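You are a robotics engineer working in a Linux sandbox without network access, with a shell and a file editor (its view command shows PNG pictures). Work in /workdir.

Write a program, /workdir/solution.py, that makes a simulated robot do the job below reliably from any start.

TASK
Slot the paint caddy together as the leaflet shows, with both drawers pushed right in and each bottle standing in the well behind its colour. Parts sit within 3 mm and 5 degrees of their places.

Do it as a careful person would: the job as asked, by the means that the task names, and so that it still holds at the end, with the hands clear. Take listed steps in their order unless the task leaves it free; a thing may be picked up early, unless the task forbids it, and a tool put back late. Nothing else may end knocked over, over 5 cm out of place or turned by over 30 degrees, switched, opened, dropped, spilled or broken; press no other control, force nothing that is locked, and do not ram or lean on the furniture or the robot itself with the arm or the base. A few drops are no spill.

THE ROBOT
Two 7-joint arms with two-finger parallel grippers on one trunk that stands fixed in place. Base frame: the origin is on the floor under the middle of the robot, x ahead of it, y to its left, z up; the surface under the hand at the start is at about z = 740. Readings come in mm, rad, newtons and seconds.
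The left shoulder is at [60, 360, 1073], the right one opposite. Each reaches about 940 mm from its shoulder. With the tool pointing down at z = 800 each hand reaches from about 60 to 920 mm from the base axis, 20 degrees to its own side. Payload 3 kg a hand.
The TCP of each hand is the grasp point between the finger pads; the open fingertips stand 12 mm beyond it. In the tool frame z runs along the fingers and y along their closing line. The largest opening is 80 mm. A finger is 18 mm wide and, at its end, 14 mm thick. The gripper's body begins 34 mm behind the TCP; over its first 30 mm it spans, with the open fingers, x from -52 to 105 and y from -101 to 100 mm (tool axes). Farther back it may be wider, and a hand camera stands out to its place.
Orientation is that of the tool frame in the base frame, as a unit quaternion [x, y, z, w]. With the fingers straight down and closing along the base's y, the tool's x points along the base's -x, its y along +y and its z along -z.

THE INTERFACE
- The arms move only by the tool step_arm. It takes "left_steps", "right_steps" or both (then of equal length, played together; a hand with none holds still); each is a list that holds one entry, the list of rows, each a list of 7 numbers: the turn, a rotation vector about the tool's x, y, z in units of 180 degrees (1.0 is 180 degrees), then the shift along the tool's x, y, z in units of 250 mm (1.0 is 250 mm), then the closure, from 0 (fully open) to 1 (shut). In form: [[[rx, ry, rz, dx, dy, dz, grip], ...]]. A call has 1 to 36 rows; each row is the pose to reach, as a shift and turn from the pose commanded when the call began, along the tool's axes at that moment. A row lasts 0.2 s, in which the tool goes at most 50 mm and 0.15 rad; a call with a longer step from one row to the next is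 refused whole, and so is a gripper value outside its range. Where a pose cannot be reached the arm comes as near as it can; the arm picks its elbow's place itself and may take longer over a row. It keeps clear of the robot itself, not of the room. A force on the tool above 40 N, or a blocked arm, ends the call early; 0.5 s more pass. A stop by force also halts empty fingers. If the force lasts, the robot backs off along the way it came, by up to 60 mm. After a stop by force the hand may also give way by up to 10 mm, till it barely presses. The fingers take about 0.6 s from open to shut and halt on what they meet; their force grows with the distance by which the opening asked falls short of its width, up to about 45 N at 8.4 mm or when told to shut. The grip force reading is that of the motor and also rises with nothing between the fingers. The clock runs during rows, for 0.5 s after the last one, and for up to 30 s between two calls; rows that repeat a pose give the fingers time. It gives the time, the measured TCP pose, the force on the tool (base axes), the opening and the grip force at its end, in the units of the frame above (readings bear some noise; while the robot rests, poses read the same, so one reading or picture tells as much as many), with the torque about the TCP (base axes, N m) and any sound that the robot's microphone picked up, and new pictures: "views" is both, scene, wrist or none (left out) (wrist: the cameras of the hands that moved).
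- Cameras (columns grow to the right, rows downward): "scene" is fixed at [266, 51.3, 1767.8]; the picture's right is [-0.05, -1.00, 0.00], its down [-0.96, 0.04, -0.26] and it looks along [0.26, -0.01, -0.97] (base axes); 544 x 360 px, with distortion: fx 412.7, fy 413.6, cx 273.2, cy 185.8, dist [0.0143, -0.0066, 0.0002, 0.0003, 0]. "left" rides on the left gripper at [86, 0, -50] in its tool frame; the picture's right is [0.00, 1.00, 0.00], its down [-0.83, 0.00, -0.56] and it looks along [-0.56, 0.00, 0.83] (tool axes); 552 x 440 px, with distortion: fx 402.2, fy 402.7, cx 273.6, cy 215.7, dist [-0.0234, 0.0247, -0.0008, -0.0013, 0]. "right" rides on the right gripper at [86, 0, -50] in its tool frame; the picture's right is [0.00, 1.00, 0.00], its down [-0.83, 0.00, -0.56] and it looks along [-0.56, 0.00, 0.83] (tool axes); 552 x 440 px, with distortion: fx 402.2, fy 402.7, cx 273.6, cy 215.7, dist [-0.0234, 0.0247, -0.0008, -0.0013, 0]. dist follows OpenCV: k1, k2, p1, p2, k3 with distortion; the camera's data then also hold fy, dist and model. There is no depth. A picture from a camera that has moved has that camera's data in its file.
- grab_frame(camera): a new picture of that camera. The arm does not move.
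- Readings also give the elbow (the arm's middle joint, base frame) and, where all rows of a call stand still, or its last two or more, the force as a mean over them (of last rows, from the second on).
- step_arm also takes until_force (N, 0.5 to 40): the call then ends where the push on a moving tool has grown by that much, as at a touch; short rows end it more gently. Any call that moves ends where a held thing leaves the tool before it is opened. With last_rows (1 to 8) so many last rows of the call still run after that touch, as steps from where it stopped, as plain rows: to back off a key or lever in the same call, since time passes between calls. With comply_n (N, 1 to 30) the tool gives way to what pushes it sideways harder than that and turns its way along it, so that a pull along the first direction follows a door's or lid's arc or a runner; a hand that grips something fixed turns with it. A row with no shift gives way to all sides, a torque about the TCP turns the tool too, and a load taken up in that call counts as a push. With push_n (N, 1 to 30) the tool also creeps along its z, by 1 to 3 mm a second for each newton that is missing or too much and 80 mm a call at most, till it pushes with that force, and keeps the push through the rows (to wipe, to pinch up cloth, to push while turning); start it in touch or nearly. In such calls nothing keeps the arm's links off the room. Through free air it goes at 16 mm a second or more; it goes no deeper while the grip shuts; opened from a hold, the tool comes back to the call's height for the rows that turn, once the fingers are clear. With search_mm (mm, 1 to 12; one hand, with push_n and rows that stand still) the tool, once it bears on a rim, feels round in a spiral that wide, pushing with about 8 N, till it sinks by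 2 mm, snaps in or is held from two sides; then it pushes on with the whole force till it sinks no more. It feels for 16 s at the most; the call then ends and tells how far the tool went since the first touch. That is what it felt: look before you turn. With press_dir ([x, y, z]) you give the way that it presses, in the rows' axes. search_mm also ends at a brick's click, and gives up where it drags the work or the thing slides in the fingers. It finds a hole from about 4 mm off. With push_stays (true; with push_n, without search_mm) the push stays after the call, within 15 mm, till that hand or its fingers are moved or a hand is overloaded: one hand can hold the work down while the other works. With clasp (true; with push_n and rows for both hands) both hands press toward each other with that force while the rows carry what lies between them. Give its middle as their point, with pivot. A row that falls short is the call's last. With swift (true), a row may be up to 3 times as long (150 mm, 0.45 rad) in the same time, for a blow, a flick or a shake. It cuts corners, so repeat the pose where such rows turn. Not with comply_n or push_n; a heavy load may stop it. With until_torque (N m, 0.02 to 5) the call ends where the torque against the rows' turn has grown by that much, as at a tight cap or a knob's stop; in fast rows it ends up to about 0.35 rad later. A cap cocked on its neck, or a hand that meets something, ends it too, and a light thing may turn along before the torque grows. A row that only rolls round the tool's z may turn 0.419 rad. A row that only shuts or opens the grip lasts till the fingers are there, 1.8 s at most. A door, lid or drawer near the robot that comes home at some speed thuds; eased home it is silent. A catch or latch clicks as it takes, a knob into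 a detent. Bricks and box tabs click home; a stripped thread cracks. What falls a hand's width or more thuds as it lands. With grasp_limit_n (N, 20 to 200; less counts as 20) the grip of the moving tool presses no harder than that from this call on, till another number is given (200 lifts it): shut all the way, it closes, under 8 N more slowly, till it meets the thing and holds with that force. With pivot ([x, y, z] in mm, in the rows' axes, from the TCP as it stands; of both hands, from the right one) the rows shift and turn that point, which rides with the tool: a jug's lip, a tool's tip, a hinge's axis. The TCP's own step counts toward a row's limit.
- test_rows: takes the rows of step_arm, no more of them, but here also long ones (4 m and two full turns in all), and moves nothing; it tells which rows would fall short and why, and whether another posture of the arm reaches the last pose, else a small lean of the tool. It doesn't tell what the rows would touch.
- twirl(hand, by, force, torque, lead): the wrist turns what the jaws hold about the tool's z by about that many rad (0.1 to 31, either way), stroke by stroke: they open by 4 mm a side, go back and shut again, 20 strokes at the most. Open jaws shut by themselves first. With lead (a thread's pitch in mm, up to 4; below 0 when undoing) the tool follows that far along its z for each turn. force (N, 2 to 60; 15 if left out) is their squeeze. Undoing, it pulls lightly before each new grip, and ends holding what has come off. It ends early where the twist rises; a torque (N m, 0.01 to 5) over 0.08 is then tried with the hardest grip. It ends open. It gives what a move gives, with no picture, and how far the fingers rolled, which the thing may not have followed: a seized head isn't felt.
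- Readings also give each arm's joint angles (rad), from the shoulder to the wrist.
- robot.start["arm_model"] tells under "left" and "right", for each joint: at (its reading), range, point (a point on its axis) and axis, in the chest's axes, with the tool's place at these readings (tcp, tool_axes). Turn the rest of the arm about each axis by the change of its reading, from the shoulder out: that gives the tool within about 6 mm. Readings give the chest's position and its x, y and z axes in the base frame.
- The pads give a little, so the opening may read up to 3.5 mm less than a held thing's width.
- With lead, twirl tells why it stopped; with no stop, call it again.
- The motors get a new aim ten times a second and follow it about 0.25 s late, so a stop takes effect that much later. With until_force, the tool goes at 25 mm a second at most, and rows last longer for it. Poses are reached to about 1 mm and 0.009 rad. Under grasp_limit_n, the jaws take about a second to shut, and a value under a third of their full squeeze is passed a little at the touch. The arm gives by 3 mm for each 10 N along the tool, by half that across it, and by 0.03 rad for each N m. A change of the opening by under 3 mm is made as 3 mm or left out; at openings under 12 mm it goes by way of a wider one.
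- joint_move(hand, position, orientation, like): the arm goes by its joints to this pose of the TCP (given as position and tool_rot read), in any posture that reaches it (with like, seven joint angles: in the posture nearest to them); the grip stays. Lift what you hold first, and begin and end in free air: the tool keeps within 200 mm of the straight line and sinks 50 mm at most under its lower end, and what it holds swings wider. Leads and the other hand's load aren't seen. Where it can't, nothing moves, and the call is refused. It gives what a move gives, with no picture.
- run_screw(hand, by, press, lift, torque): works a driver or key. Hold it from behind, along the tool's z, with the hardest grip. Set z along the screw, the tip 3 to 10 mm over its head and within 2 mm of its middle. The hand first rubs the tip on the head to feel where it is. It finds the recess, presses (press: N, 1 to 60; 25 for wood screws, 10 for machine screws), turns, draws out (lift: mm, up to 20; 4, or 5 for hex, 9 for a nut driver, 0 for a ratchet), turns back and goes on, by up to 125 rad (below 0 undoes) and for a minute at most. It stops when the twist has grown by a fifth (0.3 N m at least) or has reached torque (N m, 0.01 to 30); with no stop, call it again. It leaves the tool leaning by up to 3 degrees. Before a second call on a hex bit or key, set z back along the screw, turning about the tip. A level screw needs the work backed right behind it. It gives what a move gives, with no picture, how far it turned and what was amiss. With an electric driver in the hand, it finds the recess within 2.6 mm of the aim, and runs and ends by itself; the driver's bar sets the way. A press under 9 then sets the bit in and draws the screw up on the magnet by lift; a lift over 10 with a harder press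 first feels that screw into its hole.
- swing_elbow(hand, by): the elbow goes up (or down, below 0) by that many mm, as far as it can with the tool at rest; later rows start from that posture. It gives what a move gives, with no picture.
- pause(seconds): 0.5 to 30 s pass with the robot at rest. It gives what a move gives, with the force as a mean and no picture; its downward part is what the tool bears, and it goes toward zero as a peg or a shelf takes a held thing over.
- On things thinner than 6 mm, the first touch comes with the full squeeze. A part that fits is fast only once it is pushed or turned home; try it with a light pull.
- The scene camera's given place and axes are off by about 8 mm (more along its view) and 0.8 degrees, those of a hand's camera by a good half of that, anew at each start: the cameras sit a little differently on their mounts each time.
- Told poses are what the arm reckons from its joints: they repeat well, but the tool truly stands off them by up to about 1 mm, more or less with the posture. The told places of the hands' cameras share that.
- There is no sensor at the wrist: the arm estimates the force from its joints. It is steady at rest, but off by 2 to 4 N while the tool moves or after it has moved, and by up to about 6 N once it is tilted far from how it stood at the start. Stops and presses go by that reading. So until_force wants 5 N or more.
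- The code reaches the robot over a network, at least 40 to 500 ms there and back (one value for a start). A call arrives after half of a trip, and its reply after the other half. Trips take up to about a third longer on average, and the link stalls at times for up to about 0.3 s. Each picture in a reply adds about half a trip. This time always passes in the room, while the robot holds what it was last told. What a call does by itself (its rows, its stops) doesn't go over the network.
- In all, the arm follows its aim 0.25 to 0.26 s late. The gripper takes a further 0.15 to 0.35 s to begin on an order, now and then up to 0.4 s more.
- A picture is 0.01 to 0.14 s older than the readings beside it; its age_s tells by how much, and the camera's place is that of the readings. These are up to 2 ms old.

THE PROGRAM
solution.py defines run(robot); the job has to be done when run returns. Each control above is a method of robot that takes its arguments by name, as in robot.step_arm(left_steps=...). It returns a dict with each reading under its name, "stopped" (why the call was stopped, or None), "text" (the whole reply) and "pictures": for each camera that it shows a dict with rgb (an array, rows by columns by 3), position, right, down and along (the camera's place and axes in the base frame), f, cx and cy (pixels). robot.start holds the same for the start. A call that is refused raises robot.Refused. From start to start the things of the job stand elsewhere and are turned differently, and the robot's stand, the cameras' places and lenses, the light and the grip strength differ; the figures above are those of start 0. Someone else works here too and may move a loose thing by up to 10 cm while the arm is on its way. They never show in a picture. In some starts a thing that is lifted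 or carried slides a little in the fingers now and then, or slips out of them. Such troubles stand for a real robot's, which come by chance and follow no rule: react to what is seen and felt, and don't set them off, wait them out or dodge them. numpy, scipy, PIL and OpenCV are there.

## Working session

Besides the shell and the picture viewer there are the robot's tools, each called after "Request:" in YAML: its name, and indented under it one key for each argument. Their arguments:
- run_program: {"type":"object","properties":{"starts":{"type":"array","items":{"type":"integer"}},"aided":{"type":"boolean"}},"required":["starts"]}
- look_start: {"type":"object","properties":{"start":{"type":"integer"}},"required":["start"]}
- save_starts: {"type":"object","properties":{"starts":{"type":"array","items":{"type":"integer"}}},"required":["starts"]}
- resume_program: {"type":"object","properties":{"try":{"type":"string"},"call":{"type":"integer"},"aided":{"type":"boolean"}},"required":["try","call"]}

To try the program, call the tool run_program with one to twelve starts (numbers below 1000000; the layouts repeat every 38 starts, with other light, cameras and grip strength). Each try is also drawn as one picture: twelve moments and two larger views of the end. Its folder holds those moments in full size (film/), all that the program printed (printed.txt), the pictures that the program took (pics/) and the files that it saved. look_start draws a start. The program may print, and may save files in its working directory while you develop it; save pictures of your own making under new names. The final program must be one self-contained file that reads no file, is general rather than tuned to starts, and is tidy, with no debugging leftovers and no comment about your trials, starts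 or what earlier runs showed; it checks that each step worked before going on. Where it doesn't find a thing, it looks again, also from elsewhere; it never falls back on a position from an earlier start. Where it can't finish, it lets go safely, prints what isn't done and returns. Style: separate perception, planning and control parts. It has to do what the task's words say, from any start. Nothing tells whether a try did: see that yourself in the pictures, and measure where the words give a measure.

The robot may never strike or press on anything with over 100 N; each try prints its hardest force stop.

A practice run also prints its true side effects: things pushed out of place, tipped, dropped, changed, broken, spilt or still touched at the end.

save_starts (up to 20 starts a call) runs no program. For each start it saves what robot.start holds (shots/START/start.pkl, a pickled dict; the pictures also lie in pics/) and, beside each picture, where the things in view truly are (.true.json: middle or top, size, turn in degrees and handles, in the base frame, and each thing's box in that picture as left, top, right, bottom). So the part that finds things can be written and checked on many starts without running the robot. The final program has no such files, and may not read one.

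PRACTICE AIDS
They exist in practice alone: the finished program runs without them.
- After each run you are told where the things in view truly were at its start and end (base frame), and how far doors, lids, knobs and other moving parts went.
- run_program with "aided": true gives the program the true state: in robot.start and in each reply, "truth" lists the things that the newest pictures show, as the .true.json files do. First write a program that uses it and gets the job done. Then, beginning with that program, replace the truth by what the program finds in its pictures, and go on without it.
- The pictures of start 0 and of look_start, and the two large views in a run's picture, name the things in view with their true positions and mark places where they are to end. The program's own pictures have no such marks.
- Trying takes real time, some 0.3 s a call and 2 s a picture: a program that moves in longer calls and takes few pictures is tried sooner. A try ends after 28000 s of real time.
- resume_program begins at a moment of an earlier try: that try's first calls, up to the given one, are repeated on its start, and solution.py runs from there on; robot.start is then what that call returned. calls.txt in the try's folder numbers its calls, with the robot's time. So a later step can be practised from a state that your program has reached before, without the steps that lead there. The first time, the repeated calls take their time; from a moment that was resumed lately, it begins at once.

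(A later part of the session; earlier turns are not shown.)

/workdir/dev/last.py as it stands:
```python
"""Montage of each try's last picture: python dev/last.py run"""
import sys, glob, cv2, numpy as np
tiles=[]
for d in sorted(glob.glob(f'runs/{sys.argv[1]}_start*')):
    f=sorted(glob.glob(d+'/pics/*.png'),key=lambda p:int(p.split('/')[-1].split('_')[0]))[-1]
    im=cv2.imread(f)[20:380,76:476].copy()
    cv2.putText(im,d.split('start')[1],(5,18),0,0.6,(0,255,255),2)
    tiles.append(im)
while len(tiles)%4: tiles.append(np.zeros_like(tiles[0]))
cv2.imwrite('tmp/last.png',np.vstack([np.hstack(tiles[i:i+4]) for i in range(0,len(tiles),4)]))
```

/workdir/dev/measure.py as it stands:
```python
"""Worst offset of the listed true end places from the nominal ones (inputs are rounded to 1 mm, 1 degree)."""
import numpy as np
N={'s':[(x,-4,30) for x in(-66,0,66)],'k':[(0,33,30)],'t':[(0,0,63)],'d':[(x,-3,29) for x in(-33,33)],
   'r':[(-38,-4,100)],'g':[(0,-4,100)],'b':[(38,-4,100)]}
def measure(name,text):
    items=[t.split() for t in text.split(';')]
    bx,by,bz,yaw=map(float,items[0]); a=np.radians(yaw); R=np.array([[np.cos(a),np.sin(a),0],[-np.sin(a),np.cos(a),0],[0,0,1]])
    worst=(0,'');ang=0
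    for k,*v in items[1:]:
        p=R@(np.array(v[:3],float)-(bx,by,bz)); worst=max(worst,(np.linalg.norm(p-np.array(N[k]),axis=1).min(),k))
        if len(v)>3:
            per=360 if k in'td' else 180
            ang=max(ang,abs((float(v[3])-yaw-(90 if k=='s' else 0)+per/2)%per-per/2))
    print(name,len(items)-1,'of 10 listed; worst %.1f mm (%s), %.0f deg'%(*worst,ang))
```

```bash
cd /workdir && cat src/*.py > solution.py && python -m py_compile solution.py && awk 'length>120' solution.py | wc -l && grep -cE "faulthandler|RESUME|pickle|open\(" solution.py; rm -rf tmp/src_ctx14 && cp -r src tmp/src_ctx14; diff -r tmp/src_ctx13 src; md5sum solution.py
```

```text
0
0
diff -r tmp/src_ctx13/c_vision.py src/c_vision.py
15a16,24
>     def learn_cast(self, views):
>         """Find the colour that the mat has in this camera: the commonest one on the table before the robot."""
>         table = np.array([(x, y, TABLE) for x in range(300, 800, 5) for y in range(-400, 400, 5)], float)
>         values = np.vstack([view.sample(view.log_colours(), view.project(table)[None])[0][view.sees(table, [])]
>                             for view in views if view.mount is self])
>         for spread in (9, 0.12, 0.06):
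>             values = values[np.abs(values - np.median(values, axis=0))[:, :2].max(1) < spread]
>         self.cast = np.median(values, axis=0)
> 
78a88,92
>     def log_colours(self):
>         """Per pixel: log red over green, log blue over green and log brightness."""
>         logs = np.log(cv2.GaussianBlur(self.rgb, (0, 0), 1) + 4)
>         return np.dstack([logs[..., 0] - logs[..., 1], logs[..., 2] - logs[..., 1], logs.mean(2)])
> 
81c95
<         """Per pixel: log red over green and log blue over green, both relative to the mat, and log brightness."""
---
>         """The log colours, relative to those of the mat."""
83,91c97
<             logs = np.log(cv2.GaussianBlur(self.rgb, (0, 0), 1) + 4)
<             tint = np.dstack([logs[..., 0] - logs[..., 1], logs[..., 2] - logs[..., 1], logs.mean(2)])
<             if self.mount.cast is None:
<                 values = tint[::4, ::4].reshape(-1, 3)
<                 for spread in (9, 0.12, 0.06):
<                     middle = np.median(values, axis=0)
<                     values = values[np.abs(values - middle)[:, :2].max(1) < spread]
<                 self.mount.cast = np.median(values, axis=0)
<             self.memo["tint"] = tint - self.mount.cast.astype(np.float32)
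---
>             self.memo["tint"] = self.log_colours() - self.mount.cast
diff -r tmp/src_ctx13/h_job.py src/h_job.py
113a114,115
>         for arm in self.arms:
>             arm.mount.learn_cast(views)
10e16db6f8c5ce5484b0f60795326313  solution.py
```

Request:
run_program:
  starts: [500059]

```text
start 500059: the program ran to its end; ended at 556 s after 305 calls; force stops 0; side effects: none; picture: runs/059_start500059/film.png
truly, at the start (base frame, mm): slotted caddy base middle [655.0, -26.0, 748.0], turned -115.0 degrees; short upright panel middle [593.0, 174.0, 778.0], turned -64.0 degrees; short upright panel middle [631.0, 192.0, 778.0], turned -64.0 degrees; short upright panel middle [668.0, 210.0, 778.0], turned -64.0 degrees; long back panel middle [706.0, 229.0, 778.0], turned -64.0 degrees; caddy top middle [713.0, -205.0, 751.0], turned 92.0 degrees; small caddy drawer middle [561.0, -177.0, 761.0], turned -17.0 degrees; small caddy drawer middle [603.0, -269.0, 761.0], turned -78.0 degrees; sealed red wash middle [465.0, -289.0, 779.0], turned -127.0 degrees; sealed green wash middle [422.0, 134.0, 779.0], turned -85.0 degrees; sealed blue wash middle [466.0, -153.0, 779.0], turned -34.0 degrees; panel holder middle [649.0, 201.0, 748.0], turned -64.0 degrees; paint caddy leaflet middle [893.0, -104.0, 873.0], turned -89.0 degrees; clamp bar middle [680.0, 425.0, 745.0], turned -87.0 degrees; sealed casting stone tub middle [950.0, 305.0, 813.0], turned -98.0 degrees; pink mould half middle [580.0, 460.0, 749.0], turned -97.0 degrees
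truly, at the end (base frame, mm): slotted caddy base middle [683.0, -20.0, 748.0], turned -91.0 degrees; short upright panel middle [680.0, -20.0, 778.0], turned -1.0 degrees; short upright panel middle [681.0, 46.0, 778.0], turned -1.0 degrees; short upright panel middle [679.0, -86.0, 778.0], turned -1.0 degrees; long back panel middle [717.0, -20.0, 778.0], turned -91.0 degrees; caddy top middle [684.0, -20.0, 812.0], turned -91.0 degrees; small caddy drawer middle [680.0, -52.0, 777.0], turned -91.0 degrees; small caddy drawer middle [681.0, 13.0, 777.0], turned -91.0 degrees; sealed red wash middle [681.0, 19.0, 848.0], turned -45.0 degrees; sealed green wash middle [681.0, -19.0, 848.0], turned 8.0 degrees; sealed blue wash middle [680.0, -57.0, 848.0], turned -79.0 degrees; pink mould half middle [580.0, 460.0, 749.0], turned -97.0 degrees; model barrel middle [475.0, -665.0, 752.0], turned -90.0 degrees; figurine middle [565.0, -655.0, 753.0], turned -75.0 degrees; clamp bar middle [680.0, 425.0, 745.0], turned -87.0 degrees; brown box left front ear middle [464.0, -764.0, 741.0], turned to -0.0 degrees (shut 90.0, open 0.0)
truly, parts that move: brown box left front ear turns from 90 (shut) to 0 (open) degrees: -0 at the start, -0 to -0 on the way, -0 at the end
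The caddy is put together.
```

Request:
run_program:
  starts: [500062,500063,500064,500065,500066,500067,500068,500069,500070,500071,500072,500073]

```text
start 500062: the program ran to its end; ended at 587 s after 332 calls; force stops 0; side effects: none; picture: runs/060_start500062/film.png
truly, at the start (base frame, mm): slotted caddy base middle [716.0, -43.0, 748.0], turned 83.0 degrees; short upright panel middle [618.0, 132.0, 778.0], turned -91.0 degrees; short upright panel middle [660.0, 131.0, 778.0], turned -91.0 degrees; short upright panel middle [701.0, 130.0, 778.0], turned -91.0 degrees; long back panel middle [743.0, 130.0, 778.0], turned -91.0 degrees; caddy top middle [779.0, -334.0, 751.0], turned 80.0 degrees; small caddy drawer middle [507.0, -169.0, 761.0], turned -158.0 degrees; small caddy drawer middle [707.0, -183.0, 761.0], turned -102.0 degrees; sealed red wash middle [567.0, -57.0, 779.0], turned 33.0 degrees; sealed green wash middle [818.0, 230.0, 779.0], turned 14.0 degrees; sealed blue wash middle [521.0, 8.0, 779.0], turned -33.0 degrees; pink mould half middle [630.0, 460.0, 749.0], turned -97.0 degrees; clamp bar middle [730.0, 425.0, 745.0], turned -87.0 degrees; panel holder middle [680.0, 131.0, 748.0], turned -91.0 degrees; model altar middle [705.0, -660.0, 750.0], turned -99.0 degrees
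truly, at the end (base frame, mm): slotted caddy base middle [723.0, -59.0, 748.0], turned -89.0 degrees; short upright panel middle [719.0, 6.0, 778.0], turned 1.0 degrees; short upright panel middle [720.0, -125.0, 778.0], turned -179.0 degrees; long back panel middle [757.0, -59.0, 778.0], turned -89.0 degrees; caddy top middle [724.0, -59.0, 812.0], turned -89.0 degrees; small caddy drawer middle [720.0, -27.0, 777.0], turned -89.0 degrees; small caddy drawer middle [721.0, -92.0, 777.0], turned -89.0 degrees; sealed red wash middle [719.0, -21.0, 849.0], turned 120.0 degrees; sealed green wash middle [720.0, -60.0, 849.0], turned -64.0 degrees; sealed blue wash middle [721.0, -98.0, 849.0], turned -79.0 degrees; model barrel middle [525.0, -665.0, 752.0], turned -90.0 degrees; pink mould half middle [630.0, 460.0, 749.0], turned -97.0 degrees; figurine middle [615.0, -655.0, 753.0], turned -75.0 degrees
second drawer: the fingers did not get hold of the drawer
The caddy is put together.

start 500063: the program ran to its end; ended at 490 s after 276 calls; force stops 0; side effects: none; picture: runs/060_start500063/film.png
truly, at the start (base frame, mm): slotted caddy base middle [586.0, 3.0, 748.0], turned 31.0 degrees; short upright panel middle [555.0, 242.0, 778.0], turned -111.0 degrees; short upright panel middle [595.0, 227.0, 778.0], turned -111.0 degrees; short upright panel middle [634.0, 212.0, 778.0], turned -111.0 degrees; long back panel middle [673.0, 196.0, 778.0], turned -111.0 degrees; caddy top middle [774.0, -256.0, 751.0], turned -100.0 degrees; small caddy drawer middle [518.0, -175.0, 761.0], turned -83.0 degrees; small caddy drawer middle [655.0, -159.0, 761.0], turned 16.0 degrees; sealed red wash middle [746.0, -127.0, 779.0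], turned -156.0 degrees; sealed green wash middle [835.0, 8.0, 779.0], turned 169.0 degrees; sealed blue wash middle [832.0, -58.0, 779.0], turned 69.0 degrees; panel holder middle [614.0, 219.0, 748.0], turned -111.0 degrees; clamp bar middle [730.0, 425.0, 745.0], turned -87.0 degrees; pink mould half middle [630.0, 460.0, 749.0], turned -97.0 degrees; sealed casting stone tub middle [1000.0, 305.0, 813.0], turned -98.0 degrees
truly, at the end (base frame, mm): slotted caddy base middle [585.0, 19.0, 748.0], turned -89.0 degrees; short upright panel middle [583.0, -46.0, 778.0], turned 1.0 degrees; long back panel middle [619.0, 20.0, 778.0], turned -89.0 degrees; caddy top middle [586.0, 19.0, 812.0], turned -89.0 degrees; small caddy drawer middle [583.0, -13.0, 777.0], turned -89.0 degrees; sealed red wash middle [581.0, 58.0, 848.0], turned -65.0 degrees; sealed green wash middle [582.0, 19.0, 848.0], turned 95.0 degrees; sealed blue wash middle [583.0, -19.0, 848.0], turned 40.0 degrees; model barrel middle [525.0, -665.0, 752.0], turned -90.0 degrees; figurine middle [615.0, -655.0, 753.0], turned -75.0 degrees
The caddy is put together.

start 500064: the program ran to its end; ended at 607 s after 326 calls; force stops 0; side effects: none; picture: runs/060_start500064/film.png
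truly, at the start (base frame, mm): slotted caddy base middle [753.0, -115.0, 748.0], turned -157.0 degrees; short upright panel middle [686.0, 111.0, 778.0], turned -74.0 degrees; short upright panel middle [727.0, 122.0, 778.0], turned -74.0 degrees; short upright panel middle [767.0, 134.0, 778.0], turned -74.0 degrees; long back panel middle [808.0, 145.0, 778.0], turned -74.0 degrees; caddy top middle [791.0, -335.0, 751.0], turned -100.0 degrees; small caddy drawer middle [669.0, -251.0, 761.0], turned -82.0 degrees; small caddy drawer middle [539.0, -325.0, 761.0], turned -95.0 degrees; sealed red wash middle [456.0, -177.0, 779.0], turned 147.0 degrees; sealed green wash middle [585.0, 2.0, 779.0], turned -49.0 degrees; sealed blue wash middle [856.0, -219.0, 779.0], turned -170.0 degrees; panel holder middle [747.0, 128.0, 748.0], turned -74.0 degrees; pink mould half middle [630.0, 410.0, 749.0], turned -97.0 degrees; clamp bar middle [730.0, 375.0, 745.0], turned -87.0 degrees
truly, at the end (base frame, mm): slotted caddy base middle [664.0, -82.0, 748.0], turned -121.0 degrees; short upright panel middle [695.0, -24.0, 778.0], turned -31.0 degrees; short upright panel middle [627.0, -136.0, 778.0], turned -31.0 degrees; long back panel middle [693.0, -99.0, 778.0], turned -121.0 degrees; caddy top middle [665.0, -82.0, 812.0], turned -121.0 degrees; sealed red wash middle [681.0, -47.0, 849.0], turned 176.0 degrees; sealed green wash middle [661.0, -80.0, 849.0], turned -159.0 degrees; sealed blue wash middle [642.0, -113.0, 849.0], turned 143.0 degrees; pink mould half middle [630.0, 410.0, 749.0], turned -97.0 degrees; model barrel middle [525.0, -715.0, 752.0], turned -90.0 degrees; mould clamp base middle [675.0, 590.0, 774.0], turned -90.0 degrees
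truly, parts that move: brown box left side turns from 90 (shut) to 0 (open) degrees: -0 at the start, -0 to -0 on the way, -0 at the end
The caddy is put together.

start 500065: the program ran to its end; ended at 910 s after 465 calls; force stops 0; side effects: none; picture: runs/060_start500065/film.png
truly, at the start (base frame, mm): slotted caddy base middle [700.0, -83.0, 748.0], turned -92.0 degrees; short upright panel middle [571.0, 89.0, 778.0], turned -56.0 degrees; short upright panel middle [605.0, 112.0, 778.0], turned -56.0 degrees; short upright panel middle [640.0, 136.0, 778.0], turned -56.0 degrees; long back panel middle [675.0, 159.0, 778.0], turned -56.0 degrees; caddy top middle [785.0, -310.0, 751.0], turned 90.0 degrees; small caddy drawer middle [549.0, -218.0, 761.0], turned -127.0 degrees; small caddy drawer middle [644.0, -338.0, 761.0], turned -141.0 degrees; sealed red wash middle [845.0, -143.0, 779.0], turned 93.0 degrees; sealed green wash middle [609.0, -17.0, 779.0], turned 133.0 degrees; sealed blue wash middle [643.0, -213.0, 779.0], turned -23.0 degrees; panel holder middle [623.0, 124.0, 748.0], turned -56.0 degrees; clamp bar middle [730.0, 375.0, 745.0], turned -87.0 degrees; pink mould half middle [630.0, 410.0, 749.0], turned -97.0 degrees; sealed casting stone tub middle [1000.0, 255.0, 813.0], turned -98.0 degrees
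truly, at the end (base frame, mm): sealed red wash middle [492.0, -25.0, 849.0], turned 65.0 degrees; model barrel middle [525.0, -715.0, 752.0], turned -90.0 degrees
placing of the base: the green bottle has slipped out of the fingers
second drawer: the drawer has slipped out of the fingers
red bottle: the red bottle has slipped out of the fingers
The caddy is put together.

start 500066: the program ran to its end; ended at 522 s after 300 calls; force stops 0; side effects: none; picture: runs/060_start500066/film.png
truly, at the start (base frame, mm): slotted caddy base middle [542.0, -57.0, 748.0], turned -17.0 degrees; short upright panel middle [566.0, 101.0, 778.0], turned -53.0 degrees; short upright panel middle [600.0, 126.0, 778.0], turned -53.0 degrees; short upright panel middle [633.0, 152.0, 778.0], turned -53.0 degrees; long back panel middle [667.0, 177.0, 778.0], turned -53.0 degrees; caddy top middle [760.0, -161.0, 751.0], turned -85.0 degrees; small caddy drawer middle [575.0, -198.0, 761.0], turned -95.0 degrees; small caddy drawer middle [584.0, -293.0, 761.0], turned 41.0 degrees; sealed red wash middle [725.0, -287.0, 779.0], turned 152.0 degrees; sealed green wash middle [794.0, 65.0, 779.0], turned -5.0 degrees; sealed blue wash middle [704.0, -31.0, 779.0], turned 140.0 degrees; panel holder middle [617.0, 139.0, 748.0], turned -53.0 degrees; pink mould half middle [630.0, 410.0, 749.0], turned -97.0 degrees; clamp bar middle [730.0, 375.0, 745.0], turned -87.0 degrees
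truly, at the end (base frame, mm): slotted caddy base middle [504.0, -40.0, 748.0], turned -88.0 degrees; short upright panel middle [498.0, 26.0, 778.0], turned 2.0 degrees; short upright panel middle [503.0, -106.0, 778.0], turned 2.0 degrees; long back panel middle [538.0, -38.0, 778.0], turned -88.0 degrees; caddy top middle [505.0, -39.0, 812.0], turned -88.0 degrees; sealed red wash middle [500.0, -1.0, 849.0], turned -119.0 degrees; sealed green wash middle [501.0, -40.0, 849.0], turned -64.0 degrees; sealed blue wash middle [503.0, -78.0, 849.0], turned 96.0 degrees; pink mould half middle [630.0, 410.0, 749.0], turned -97.0 degrees; model barrel middle [525.0, -715.0, 752.0], turned -90.0 degrees; mould clamp base middle [675.0, 590.0, 774.0], turned -90.0 degrees
The caddy is put together.

start 500067: the program ran to its end; ended at 936 s after 436 calls; force stops 0; side effects: none; picture: runs/060_start500067/film.png
truly, at the start (base frame, mm): slotted caddy base middle [659.0, 57.0, 748.0], turned -19.0 degrees; short upright panel middle [630.0, 214.0, 778.0], turned -79.0 degrees; short upright panel middle [671.0, 222.0, 778.0], turned -79.0 degrees; short upright panel middle [713.0, 230.0, 778.0], turned -79.0 degrees; long back panel middle [754.0, 239.0, 778.0], turned -79.0 degrees; caddy top middle [749.0, -196.0, 751.0], turned 161.0 degrees; small caddy drawer middle [567.0, -114.0, 761.0], turned 158.0 degrees; small caddy drawer middle [716.0, -345.0, 761.0], turned -126.0 degrees; sealed red wash middle [784.0, -60.0, 779.0], turned -94.0 degrees; sealed green wash middle [847.0, 137.0, 779.0], turned -127.0 degrees; sealed blue wash middle [557.0, 167.0, 779.0], turned -127.0 degrees; pink mould half middle [630.0,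 460.0, 749.0], turned -97.0 degrees; panel holder middle [692.0, 226.0, 748.0], turned -79.0 degrees; clamp bar middle [730.0, 425.0, 745.0], turned -87.0 degrees
truly, at the end (base frame, mm): slotted caddy base middle [545.0, 40.0, 748.0], turned -89.0 degrees; short upright panel middle [543.0, -26.0, 778.0], turned 1.0 degrees; short upright panel middle [540.0, 105.0, 778.0], turned 1.0 degrees; long back panel middle [578.0, 40.0, 778.0], turned -89.0 degrees; caddy top middle [546.0, 40.0, 811.0], turned -89.0 degrees; sealed red wash middle [541.0, 78.0, 848.0], turned 170.0 degrees; sealed green wash middle [542.0, 39.0, 848.0], turned 167.0 degrees; sealed blue wash middle [543.0, 1.0, 848.0], turned -123.0 degrees; model barrel middle [525.0, -665.0, 752.0], turned -90.0 degrees; pink mould half middle [630.0, 460.0, 749.0], turned -97.0 degrees; figurine middle [615.0, -655.0, 753.0], turned -75.0 degrees
truly, parts that move: brown box left back ear turns from 90 (shut) to 0 (open) degrees: 0 at the start, 0 to 0 on the way, 0 at the end
second short panel: the short panel has slipped out of the fingers
The caddy is put together.

start 500068: the program ran to its end; ended at 515 s after 281 calls; force stops 0; side effects: none; picture: runs/060_start500068/film.png
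truly, at the start (base frame, mm): slotted caddy base middle [656.0, 112.0, 748.0], turned -76.0 degrees; short upright panel middle [536.0, 305.0, 778.0], turned -93.0 degrees; short upright panel middle [578.0, 303.0, 778.0], turned -93.0 degrees; short upright panel middle [620.0, 301.0, 778.0], turned -93.0 degrees; long back panel middle [662.0, 298.0, 778.0], turned -93.0 degrees; caddy top middle [734.0, -150.0, 751.0], turned -95.0 degrees; small caddy drawer middle [514.0, -28.0, 761.0], turned -94.0 degrees; small caddy drawer middle [605.0, -206.0, 761.0], turned 119.0 degrees; sealed red wash middle [443.0, 57.0, 779.0], turned 70.0 degrees; sealed green wash middle [764.0, 141.0, 779.0], turned -165.0 degrees; sealed blue wash middle [534.0, 61.0, 779.0], turned -173.0 degrees; panel holder middle [599.0, 302.0, 748.0], turned -93.0 degrees; pink mould half middle [580.0, 560.0, 749.0], turned -97.0 degrees; clamp bar middle [680.0, 525.0, 745.0], turned -87.0 degrees; sealed casting stone tub middle [950.0, 405.0, 813.0], turned -98.0 degrees
truly, at the end (base frame, mm): slotted caddy base middle [645.0, 119.0, 748.0], turned -88.0 degrees; short upright panel middle [642.0, 119.0, 778.0], turned 2.0 degrees; short upright panel middle [644.0, 53.0, 778.0], turned 2.0 degrees; short upright panel middle [639.0, 184.0, 778.0], turned 2.0 degrees; long back panel middle [679.0, 120.0, 778.0], turned -88.0 degrees; caddy top middle [646.0, 118.0, 811.0], turned -88.0 degrees; small caddy drawer middle [641.0, 152.0, 777.0], turned -88.0 degrees; small caddy drawer middle [643.0, 86.0, 777.0], turned -88.0 degrees; sealed red wash middle [641.0, 156.0, 848.0], turned -16.0 degrees; sealed green wash middle [643.0, 118.0, 848.0], turned 106.0 degrees;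 sealed blue wash middle [644.0, 80.0, 848.0], turned 94.0 degrees; model barrel middle [475.0, -565.0, 752.0], turned -90.0 degrees; figurine middle [565.0, -555.0, 753.0], turned -75.0 degrees; brown box left front ear middle [464.0, -665.0, 741.0], turned to -0.0 degrees (shut 90.0, open 0.0); brown box left side middle [551.0, -664.0, 741.0], turned to -0.0 degrees (shut 90.0, open 0.0); model altar middle [655.0, -560.0, 750.0], turned -99.0 degrees
truly, parts that move: brown box left front ear turns from 90 (shut) to 0 (open) degrees: -0 at the start, -0 to -0 on the way, -0 at the end; brown box left side turns from 90 (shut) to 0 (open) degrees: -0 at the start, -0 to -0 on the way, -0 at the end
The caddy is put together.

start 500069: the program ran to its end; ended at 571 s after 320 calls; force stops 0; side effects: none; picture: runs/060_start500069/film.png
truly, at the start (base frame, mm): slotted caddy base middle [514.0, 60.0, 748.0], turned 180.0 degrees; short upright panel middle [554.0, 266.0, 778.0], turned -100.0 degrees; short upright panel middle [595.0, 259.0, 778.0], turned -100.0 degrees; short upright panel middle [637.0, 251.0, 778.0], turned -100.0 degrees; long back panel middle [678.0, 244.0, 778.0], turned -100.0 degrees; caddy top middle [724.0, -234.0, 751.0], turned 75.0 degrees; small caddy drawer middle [708.0, 25.0, 761.0], turned -121.0 degrees; small caddy drawer middle [577.0, -150.0, 761.0], turned -106.0 degrees; sealed red wash middle [652.0, 96.0, 779.0], turned -84.0 degrees; sealed green wash middle [784.0, 181.0, 779.0], turned 36.0 degrees; sealed blue wash middle [475.0, 209.0, 779.0], turned 58.0 degrees; panel holder middle [616.0, 255.0, 748.0], turned -100.0 degrees; pink mould half middle [580.0, 560.0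, 749.0], turned -97.0 degrees; clamp bar middle [680.0, 525.0, 745.0], turned -87.0 degrees
truly, at the end (base frame, mm): slotted caddy base middle [521.0, 41.0, 748.0], turned -90.0 degrees; short upright panel middle [518.0, 42.0, 778.0], turned 0.0 degrees; short upright panel middle [518.0, 107.0, 778.0], turned 0.0 degrees; short upright panel middle [517.0, -24.0, 778.0], turned 0.0 degrees; long back panel middle [555.0, 41.0, 778.0], turned -90.0 degrees; caddy top middle [522.0, 41.0, 812.0], turned -90.0 degrees; small caddy drawer middle [518.0, 8.0, 777.0], turned -90.0 degrees; small caddy drawer middle [518.0, 74.0, 777.0], turned -90.0 degrees; sealed red wash middle [519.0, 79.0, 849.0], turned 155.0 degrees; sealed green wash middle [518.0, 41.0, 849.0], turned -47.0 degrees; sealed blue wash middle [518.0, 3.0, 849.0], turned 87.0 degrees; model barrel middle [475.0, -565.0, 752.0], turned -90.0 degrees; figurine middle [565.0, -555.0, 753.0], turned -75.0 degrees; brown box left front ear middle [464.0, -665.0, 741.0], turned to -0.0 degrees (shut 90.0, open 0.0); brown box left side middle [551.0, -664.0, 741.0], turned to -0.0 degrees (shut 90.0, open 0.0); model altar middle [655.0, -560.0, 750.0], turned -99.0 degrees
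truly, parts that move: brown box left side turns from 90 (shut) to 0 (open) degrees: -0 at the start, -0 to -0 on the way, -0 at the end; brown box inner wall turns from 90 (shut) to 0 (open) degrees: -0 at the start, -0 to -0 on the way, -0 at the end; brown box left front ear turns from 90 (shut) to 0 (open) degrees: -0 at the start, -0 to -0 on the way, -0 at the end
The caddy is put together.

start 500070: the program ran to its end; ended at 530 s after 300 calls; force stops 0; side effects: none; picture: runs/060_start500070/film.png
truly, at the start (base frame, mm): slotted caddy base middle [577.0, 23.0, 748.0], turned 119.0 degrees; short upright panel middle [707.0, 143.0, 778.0], turned -90.0 degrees; short upright panel middle [749.0, 143.0, 778.0], turned -90.0 degrees; short upright panel middle [791.0, 143.0, 778.0], turned -90.0 degrees; long back panel middle [833.0, 143.0, 778.0], turned -90.0 degrees; caddy top middle [761.0, -49.0, 751.0], turned 68.0 degrees; small caddy drawer middle [566.0, -163.0, 761.0], turned 87.0 degrees; small caddy drawer middle [720.0, -199.0, 761.0], turned -90.0 degrees; sealed red wash middle [778.0, -326.0, 779.0], turned 6.0 degrees; sealed green wash middle [560.0, 182.0, 779.0], turned -6.0 degrees; sealed blue wash middle [615.0, -307.0, 779.0], turned -176.0 degrees; panel holder middle [770.0, 143.0, 748.0], turned -90.0 degrees; clamp bar middle [730.0, 425.0, 745.0], turned -87.0 degrees; pink mould half middle [630.0, 460.0, 749.0], turned -97.0 degrees
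truly, at the end (base frame, mm): slotted caddy base middle [565.0, 18.0, 748.0], turned -90.0 degrees; short upright panel middle [561.0, -48.0, 778.0], turned 0.0 degrees; short upright panel middle [562.0, 84.0, 778.0], turned 0.0 degrees; long back panel middle [599.0, 18.0, 778.0], turned -90.0 degrees; caddy top middle [566.0, 18.0, 812.0], turned -90.0 degrees; small caddy drawer middle [562.0, -15.0, 777.0], turned -90.0 degrees; small caddy drawer middle [562.0, 51.0, 777.0], turned -90.0 degrees; sealed red wash middle [562.0, 57.0, 849.0], turned 96.0 degrees; sealed green wash middle [562.0, 17.0, 849.0], turned 24.0 degrees; sealed blue wash middle [562.0, -20.0, 849.0], turned 156.0 degrees; model barrel middle [525.0, -665.0, 752.0], turned -90.0 degrees; pink mould half middle [630.0, 460.0, 749.0], turned -97.0 degrees; figurine middle [615.0, -655.0, 753.0], turned -75.0 degrees
The caddy is put together.

start 500071: the program ran to its end; ended at 671 s after 294 calls; force stops 0; side effects: none; picture: runs/060_start500071/film.png
truly, at the start (base frame, mm): slotted caddy base middle [623.0, 95.0, 748.0], turned 98.0 degrees; short upright panel middle [561.0, 286.0, 778.0], turned -67.0 degrees; short upright panel middle [600.0, 303.0, 778.0], turned -67.0 degrees; short upright panel middle [639.0, 319.0, 778.0], turned -67.0 degrees; long back panel middle [677.0, 335.0, 778.0], turned -67.0 degrees; caddy top middle [745.0, -123.0, 751.0], turned 83.0 degrees; small caddy drawer middle [589.0, -70.0, 761.0], turned -106.0 degrees; small caddy drawer middle [483.0, -141.0, 761.0], turned 16.0 degrees; sealed red wash middle [478.0, -26.0, 779.0], turned 86.0 degrees; sealed green wash middle [478.0, 58.0, 779.0], turned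 -12.0 degrees; sealed blue wash middle [774.0, 294.0, 779.0], turned -32.0 degrees; panel holder middle [619.0, 311.0, 748.0], turned -67.0 degrees; pink mould half middle [580.0, 560.0, 749.0], turned -97.0 degrees; clamp bar middle [680.0, 525.0, 745.0], turned -87.0 degrees
truly, at the end (base frame, mm): slotted caddy base middle [686.0, 79.0, 748.0], turned -90.0 degrees; short upright panel middle [682.0, 79.0, 778.0], turned 0.0 degrees; short upright panel middle [683.0, 145.0, 778.0], turned 0.0 degrees; short upright panel middle [682.0, 13.0, 778.0], turned 0.0 degrees; long back panel middle [719.0, 79.0, 778.0], turned -90.0 degrees; caddy top middle [686.0, 79.0, 812.0], turned -90.0 degrees; small caddy drawer middle [683.0, 112.0, 777.0], turned -90.0 degrees; small caddy drawer middle [683.0, 46.0, 777.0], turned -90.0 degrees; sealed red wash middle [683.0, 116.0, 848.0], turned -4.0 degrees; sealed green wash middle [682.0, 78.0, 848.0], turned -134.0 degrees; sealed blue wash middle [682.0, 40.0, 848.0], turned -105.0 degrees; model barrel middle [475.0, -565.0, 752.0], turned -90.0 degrees; figurine middle [565.0, -555.0, 753.0], turned -75.0 degrees; pink mould half middle [580.0, 560.0, 749.0], turned -97.0 degrees; brown box left front ear middle [464.0, -664.0, 741.0], turned to -0.0 degrees (shut 90.0, open 0.0); brown box left side middle [551.0, -664.0, 741.0], turned to -0.0 degrees (shut 90.0, open 0.0)
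truly, parts that move: brown box left front ear turns from 90 (shut) to 0 (open) degrees: -0 at the start, -0 to -0 on the way, -0 at the end; brown box left side turns from 90 (shut) to 0 (open) degrees: -0 at the start, -0 to -0 on the way, -0 at the end
second short panel: the short panel has slipped out of the fingers
top: the top has slipped out of the fingers
The caddy is put together.

start 500072: the program ran to its end; ended at 800 s after 418 calls; force stops 0; side effects: none; picture: runs/060_start500072/film.png
truly, at the start (base frame, mm): slotted caddy base middle [698.0, -123.0, 748.0], turned 19.0 degrees; short upright panel middle [532.0, 169.0, 778.0], turned -125.0 degrees; short upright panel middle [566.0, 146.0, 778.0], turned -125.0 degrees; short upright panel middle [601.0, 122.0, 778.0], turned -125.0 degrees; long back panel middle [635.0, 98.0, 778.0], turned -125.0 degrees; caddy top middle [738.0, -294.0, 751.0], turned 115.0 degrees; small caddy drawer middle [558.0, -223.0, 761.0], turned 158.0 degrees; small caddy drawer middle [589.0, -362.0, 761.0], turned -154.0 degrees; sealed red wash middle [565.0, -107.0, 779.0], turned 76.0 degrees; sealed green wash middle [506.0, -93.0, 779.0], turned 50.0 degrees; sealed blue wash middle [784.0, 9.0, 779.0], turned -103.0 degrees; panel holder middle [583.0, 134.0, 748.0], turned -125.0 degrees; clamp bar middle [680.0, 375.0, 745.0], turned -87.0 degrees; pink mould half middle [580.0, 410.0, 749.0], turned -97.0 degrees; sealed casting stone tub middle [950.0, 255.0, 813.0], turned -98.0 degrees; brass thumb nut middle [739.0, 555.0, 747.0], turned 90.0 degrees
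truly, at the end (base frame, mm): slotted caddy base middle [484.0, -79.0, 748.0], turned -74.0 degrees; short upright panel middle [481.0, -80.0, 778.0], turned -165.0 degrees; short upright panel middle [499.0, -144.0, 778.0], turned -164.0 degrees; short upright panel middle [463.0, -17.0, 778.0], turned 16.0 degrees; long back panel middle [516.0, -70.0, 778.0], turned -74.0 degrees; caddy top middle [485.0, -79.0, 811.0], turned -74.0 degrees; small caddy drawer middle [491.0, -112.0, 777.0], turned -74.0 degrees; small caddy drawer middle [472.0, -48.0, 777.0], turned -74.0 degrees; sealed red wash middle [471.0, -45.0, 848.0], turned 118.0 degrees; sealed green wash middle [481.0, -81.0, 848.0], turned 39.0 degrees; sealed blue wash middle [492.0, -118.0, 848.0], turned 24.0 degrees; model barrel middle [475.0, -715.0, 752.0], turned -90.0 degrees; figurine middle [565.0, -705.0, 753.0], turned -75.0 degrees; clamp bar middle [680.0, 375.0, 745.0], turned -87.0 degrees
placing of the base: the green bottle has slipped out of the fingers
placing of the base: the green bottle has slipped out of the fingers
top: the top has slipped out of the fingers
red bottle: the red bottle has slipped out of the fingers
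The caddy is put together.

start 500073: the program ran to its end; ended at 599 s after 314 calls; force stops 0; side effects: none; picture: runs/060_start500073/film.png
truly, at the start (base frame, mm): slotted caddy base middle [549.0, -8.0, 748.0], turned -142.0 degrees; short upright panel middle [623.0, 241.0, 778.0], turned -104.0 degrees; short upright panel middle [664.0, 231.0, 778.0], turned -104.0 degrees; short upright panel middle [705.0, 221.0, 778.0], turned -104.0 degrees; long back panel middle [746.0, 211.0, 778.0], turned -104.0 degrees; caddy top middle [775.0, 10.0, 751.0], turned 103.0 degrees; small caddy drawer middle [683.0, -126.0, 761.0], turned -172.0 degrees; small caddy drawer middle [622.0, -274.0, 761.0], turned 64.0 degrees; sealed red wash middle [665.0, -32.0, 779.0], turned 90.0 degrees; sealed green wash middle [816.0, 166.0, 779.0], turned 171.0 degrees; sealed blue wash middle [497.0, 113.0, 779.0], turned 74.0 degrees; panel holder middle [685.0, 226.0, 748.0], turned -104.0 degrees; pink mould half middle [630.0, 460.0, 749.0], turned -97.0 degrees; clamp bar middle [730.0, 425.0, 745.0], turned -87.0 degrees
truly, at the end (base frame, mm): slotted caddy base middle [505.0, -22.0, 748.0], turned -91.0 degrees; short upright panel middle [501.0, -22.0, 778.0], turned -1.0 degrees; short upright panel middle [500.0, -88.0, 778.0], turned -1.0 degrees; short upright panel middle [502.0, 44.0, 778.0], turned -1.0 degrees; long back panel middle [538.0, -22.0, 778.0], turned -91.0 degrees; caddy top middle [506.0, -22.0, 812.0], turned -91.0 degrees; small caddy drawer middle [502.0, -55.0, 777.0], turned -91.0 degrees; small caddy drawer middle [502.0, 11.0, 777.0], turned -91.0 degrees; sealed red wash middle [502.0, 15.0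, 849.0], turned -2.0 degrees; sealed green wash middle [501.0, -22.0, 849.0], turned 93.0 degrees; sealed blue wash middle [502.0, -61.0, 849.0], turned 88.0 degrees; model barrel middle [525.0, -665.0, 752.0], turned -90.0 degrees; pink mould half middle [630.0, 460.0, 749.0], turned -97.0 degrees; figurine middle [615.0, -655.0, 753.0], turned -75.0 degrees
The caddy is put together.
```

```bash
cd /workdir && python dev/last.py 060 && cd dev && python - <<'E'
from measure import measure
measure('59','683 -20 748 -91; s 680 -20 778 -1; s 681 46 778 -1; s 679 -86 778 -1; k 717 -20 778 -91; t 684 -20 812 -91; d 680 -52 777 -91; d 681 13 777 -91; r 681 19 848; g 681 -19 848; b 680 -57 848')
measure('62','723 -59 748 -89; s 719 6 778 1; s 720 -125 778 -179; k 757 -59 778 -89; t 724 -59 812 -89; d 720 -27 777 -89; d 721 -92 777 -89; r 719 -21 849; g 720 -60 849; b 721 -98 849')
measure('63','585 19 748 -89; s 583 -46 778 1; k 619 20 778 -89; t 586 19 812 -89; d 583 -13 777 -89; r 581 58 848; g 582 19 848; b 583 -19 848')
measure('64','664 -82 748 -121; s 695 -24 778 -31; s 627 -136 778 -31; k 693 -99 778 -121; t 665 -82 812 -121; r 681 -47 849; g 661 -80 849; b 642 -113 849')
measure('66','504 -40 748 -88; s 498 26 778 2; s 503 -106 778 2; k 538 -38 778 -88; t 505 -39 812 -88; r 500 -1 849; g 501 -40 849; b 503 -78 849')
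measure('67','545 40 748 -89; s 543 -26 778 1; s 540 105 778 1; k 578 40 778 -89; t 546 40 811 -89; r 541 78 848; g 542 39 848; b 543 1 848')
measure('68','645 119 748 -88; s 642 119 778 2; s 644 53 778 2; s 639 184 778 2; k 679 120 778 -88; t 646 118 811 -88; d 641 152 777 -88; d 643 86 777 -88; r 641 156 848; g 643 118 848; b 644 80 848')
measure('69','521 41 748 -90; s 518 42 778 0; s 518 107 778 0; s 517 -24 778 0; k 555 41 778 -90; t 522 41 812 -90; d 518 8 777 -90; d 518 74 777 -90; r 519 79 849; g 518 41 849; b 518 3 849')
measure('70','565 18 748 -90; s 561 -48 778 0; s 562 84 778 0; k 599 18 778 -90; t 566 18 812 -90; d 562 -15 777 -90; d 562 51 777 -90; r 562 57 849; g 562 17 849; b 562 -20 849')
measure('71','686 79 748 -90; s 682 79 778 0; s 683 145 778 0; s 682 13 778 0; k 719 79 778 -90; t 686 79 812 -90; d 683 112 777 -90; d 683 46 777 -90; r 683 116 848; g 682 78 848; b 682 40 848')
measure('72','484 -79 748 -74; s 481 -80 778 -165; s 499 -144 778 -164; s 463 -17 778 16; k 516 -70 778 -74; t 485 -79 811 -74; d 491 -112 777 -74; d 472 -48 777 -74; r 471 -45 848; g 481 -81 848; b 492 -118 848')
measure('73','505 -22 748 -91; s 501 -22 778 -1; s 500 -88 778 -1; s 502 44 778 -1; k 538 -22 778 -91; t 506 -22 812 -91; d 502 -55 777 -91; d 502 11 777 -91; r 502 15 849; g 501 -22 849; b 502 -61 849')
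E
cd ..; cat runs/059_*/printed.txt runs/060_*/printed.txt | grep -c slipped; grep -l slipped runs/059_*/printed.txt runs/060_*/printed.txt | wc -l; md5sum solution.py runs/060_start500073/solution.py
```

```text
59 10 of 10 listed; worst 2.2 mm (g), 0 deg
62 9 of 10 listed; worst 1.9 mm (b), 0 deg
63 7 of 10 listed; worst 1.4 mm (t), 0 deg
64 7 of 10 listed; worst 1.5 mm (b), 0 deg
66 7 of 10 listed; worst 2.0 mm (r), 0 deg
67 7 of 10 listed; worst 1.6 mm (b), 0 deg
68 10 of 10 listed; worst 2.2 mm (g), 0 deg
69 10 of 10 listed; worst 2.2 mm (r), 0 deg
70 9 of 10 listed; worst 1.7 mm (r), 0 deg
71 10 of 10 listed; worst 1.4 mm (r), 0 deg
72 10 of 10 listed; worst 1.9 mm (r), 1 deg
73 10 of 10 listed; worst 2.2 mm (b), 0 deg
10
4
10e16db6f8c5ce5484b0f60795326313  solution.py
10e16db6f8c5ce5484b0f60795326313  runs/060_start500073/solution.py
```

View /workdir/tmp/last.png

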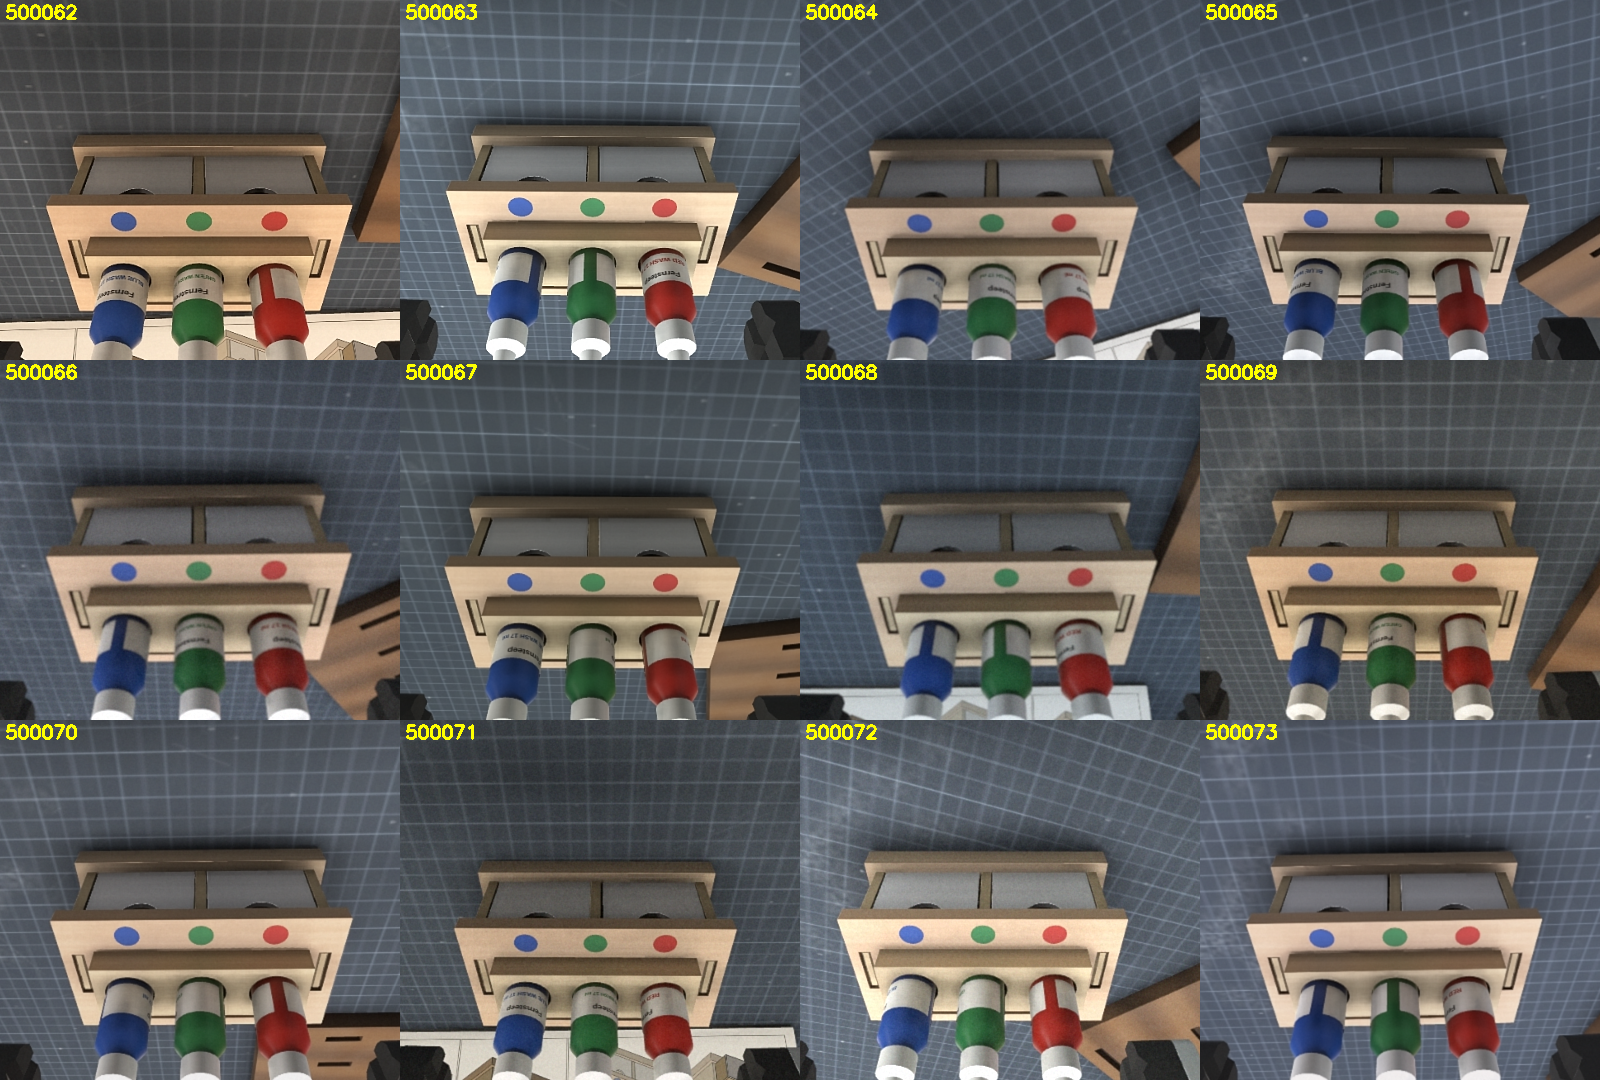

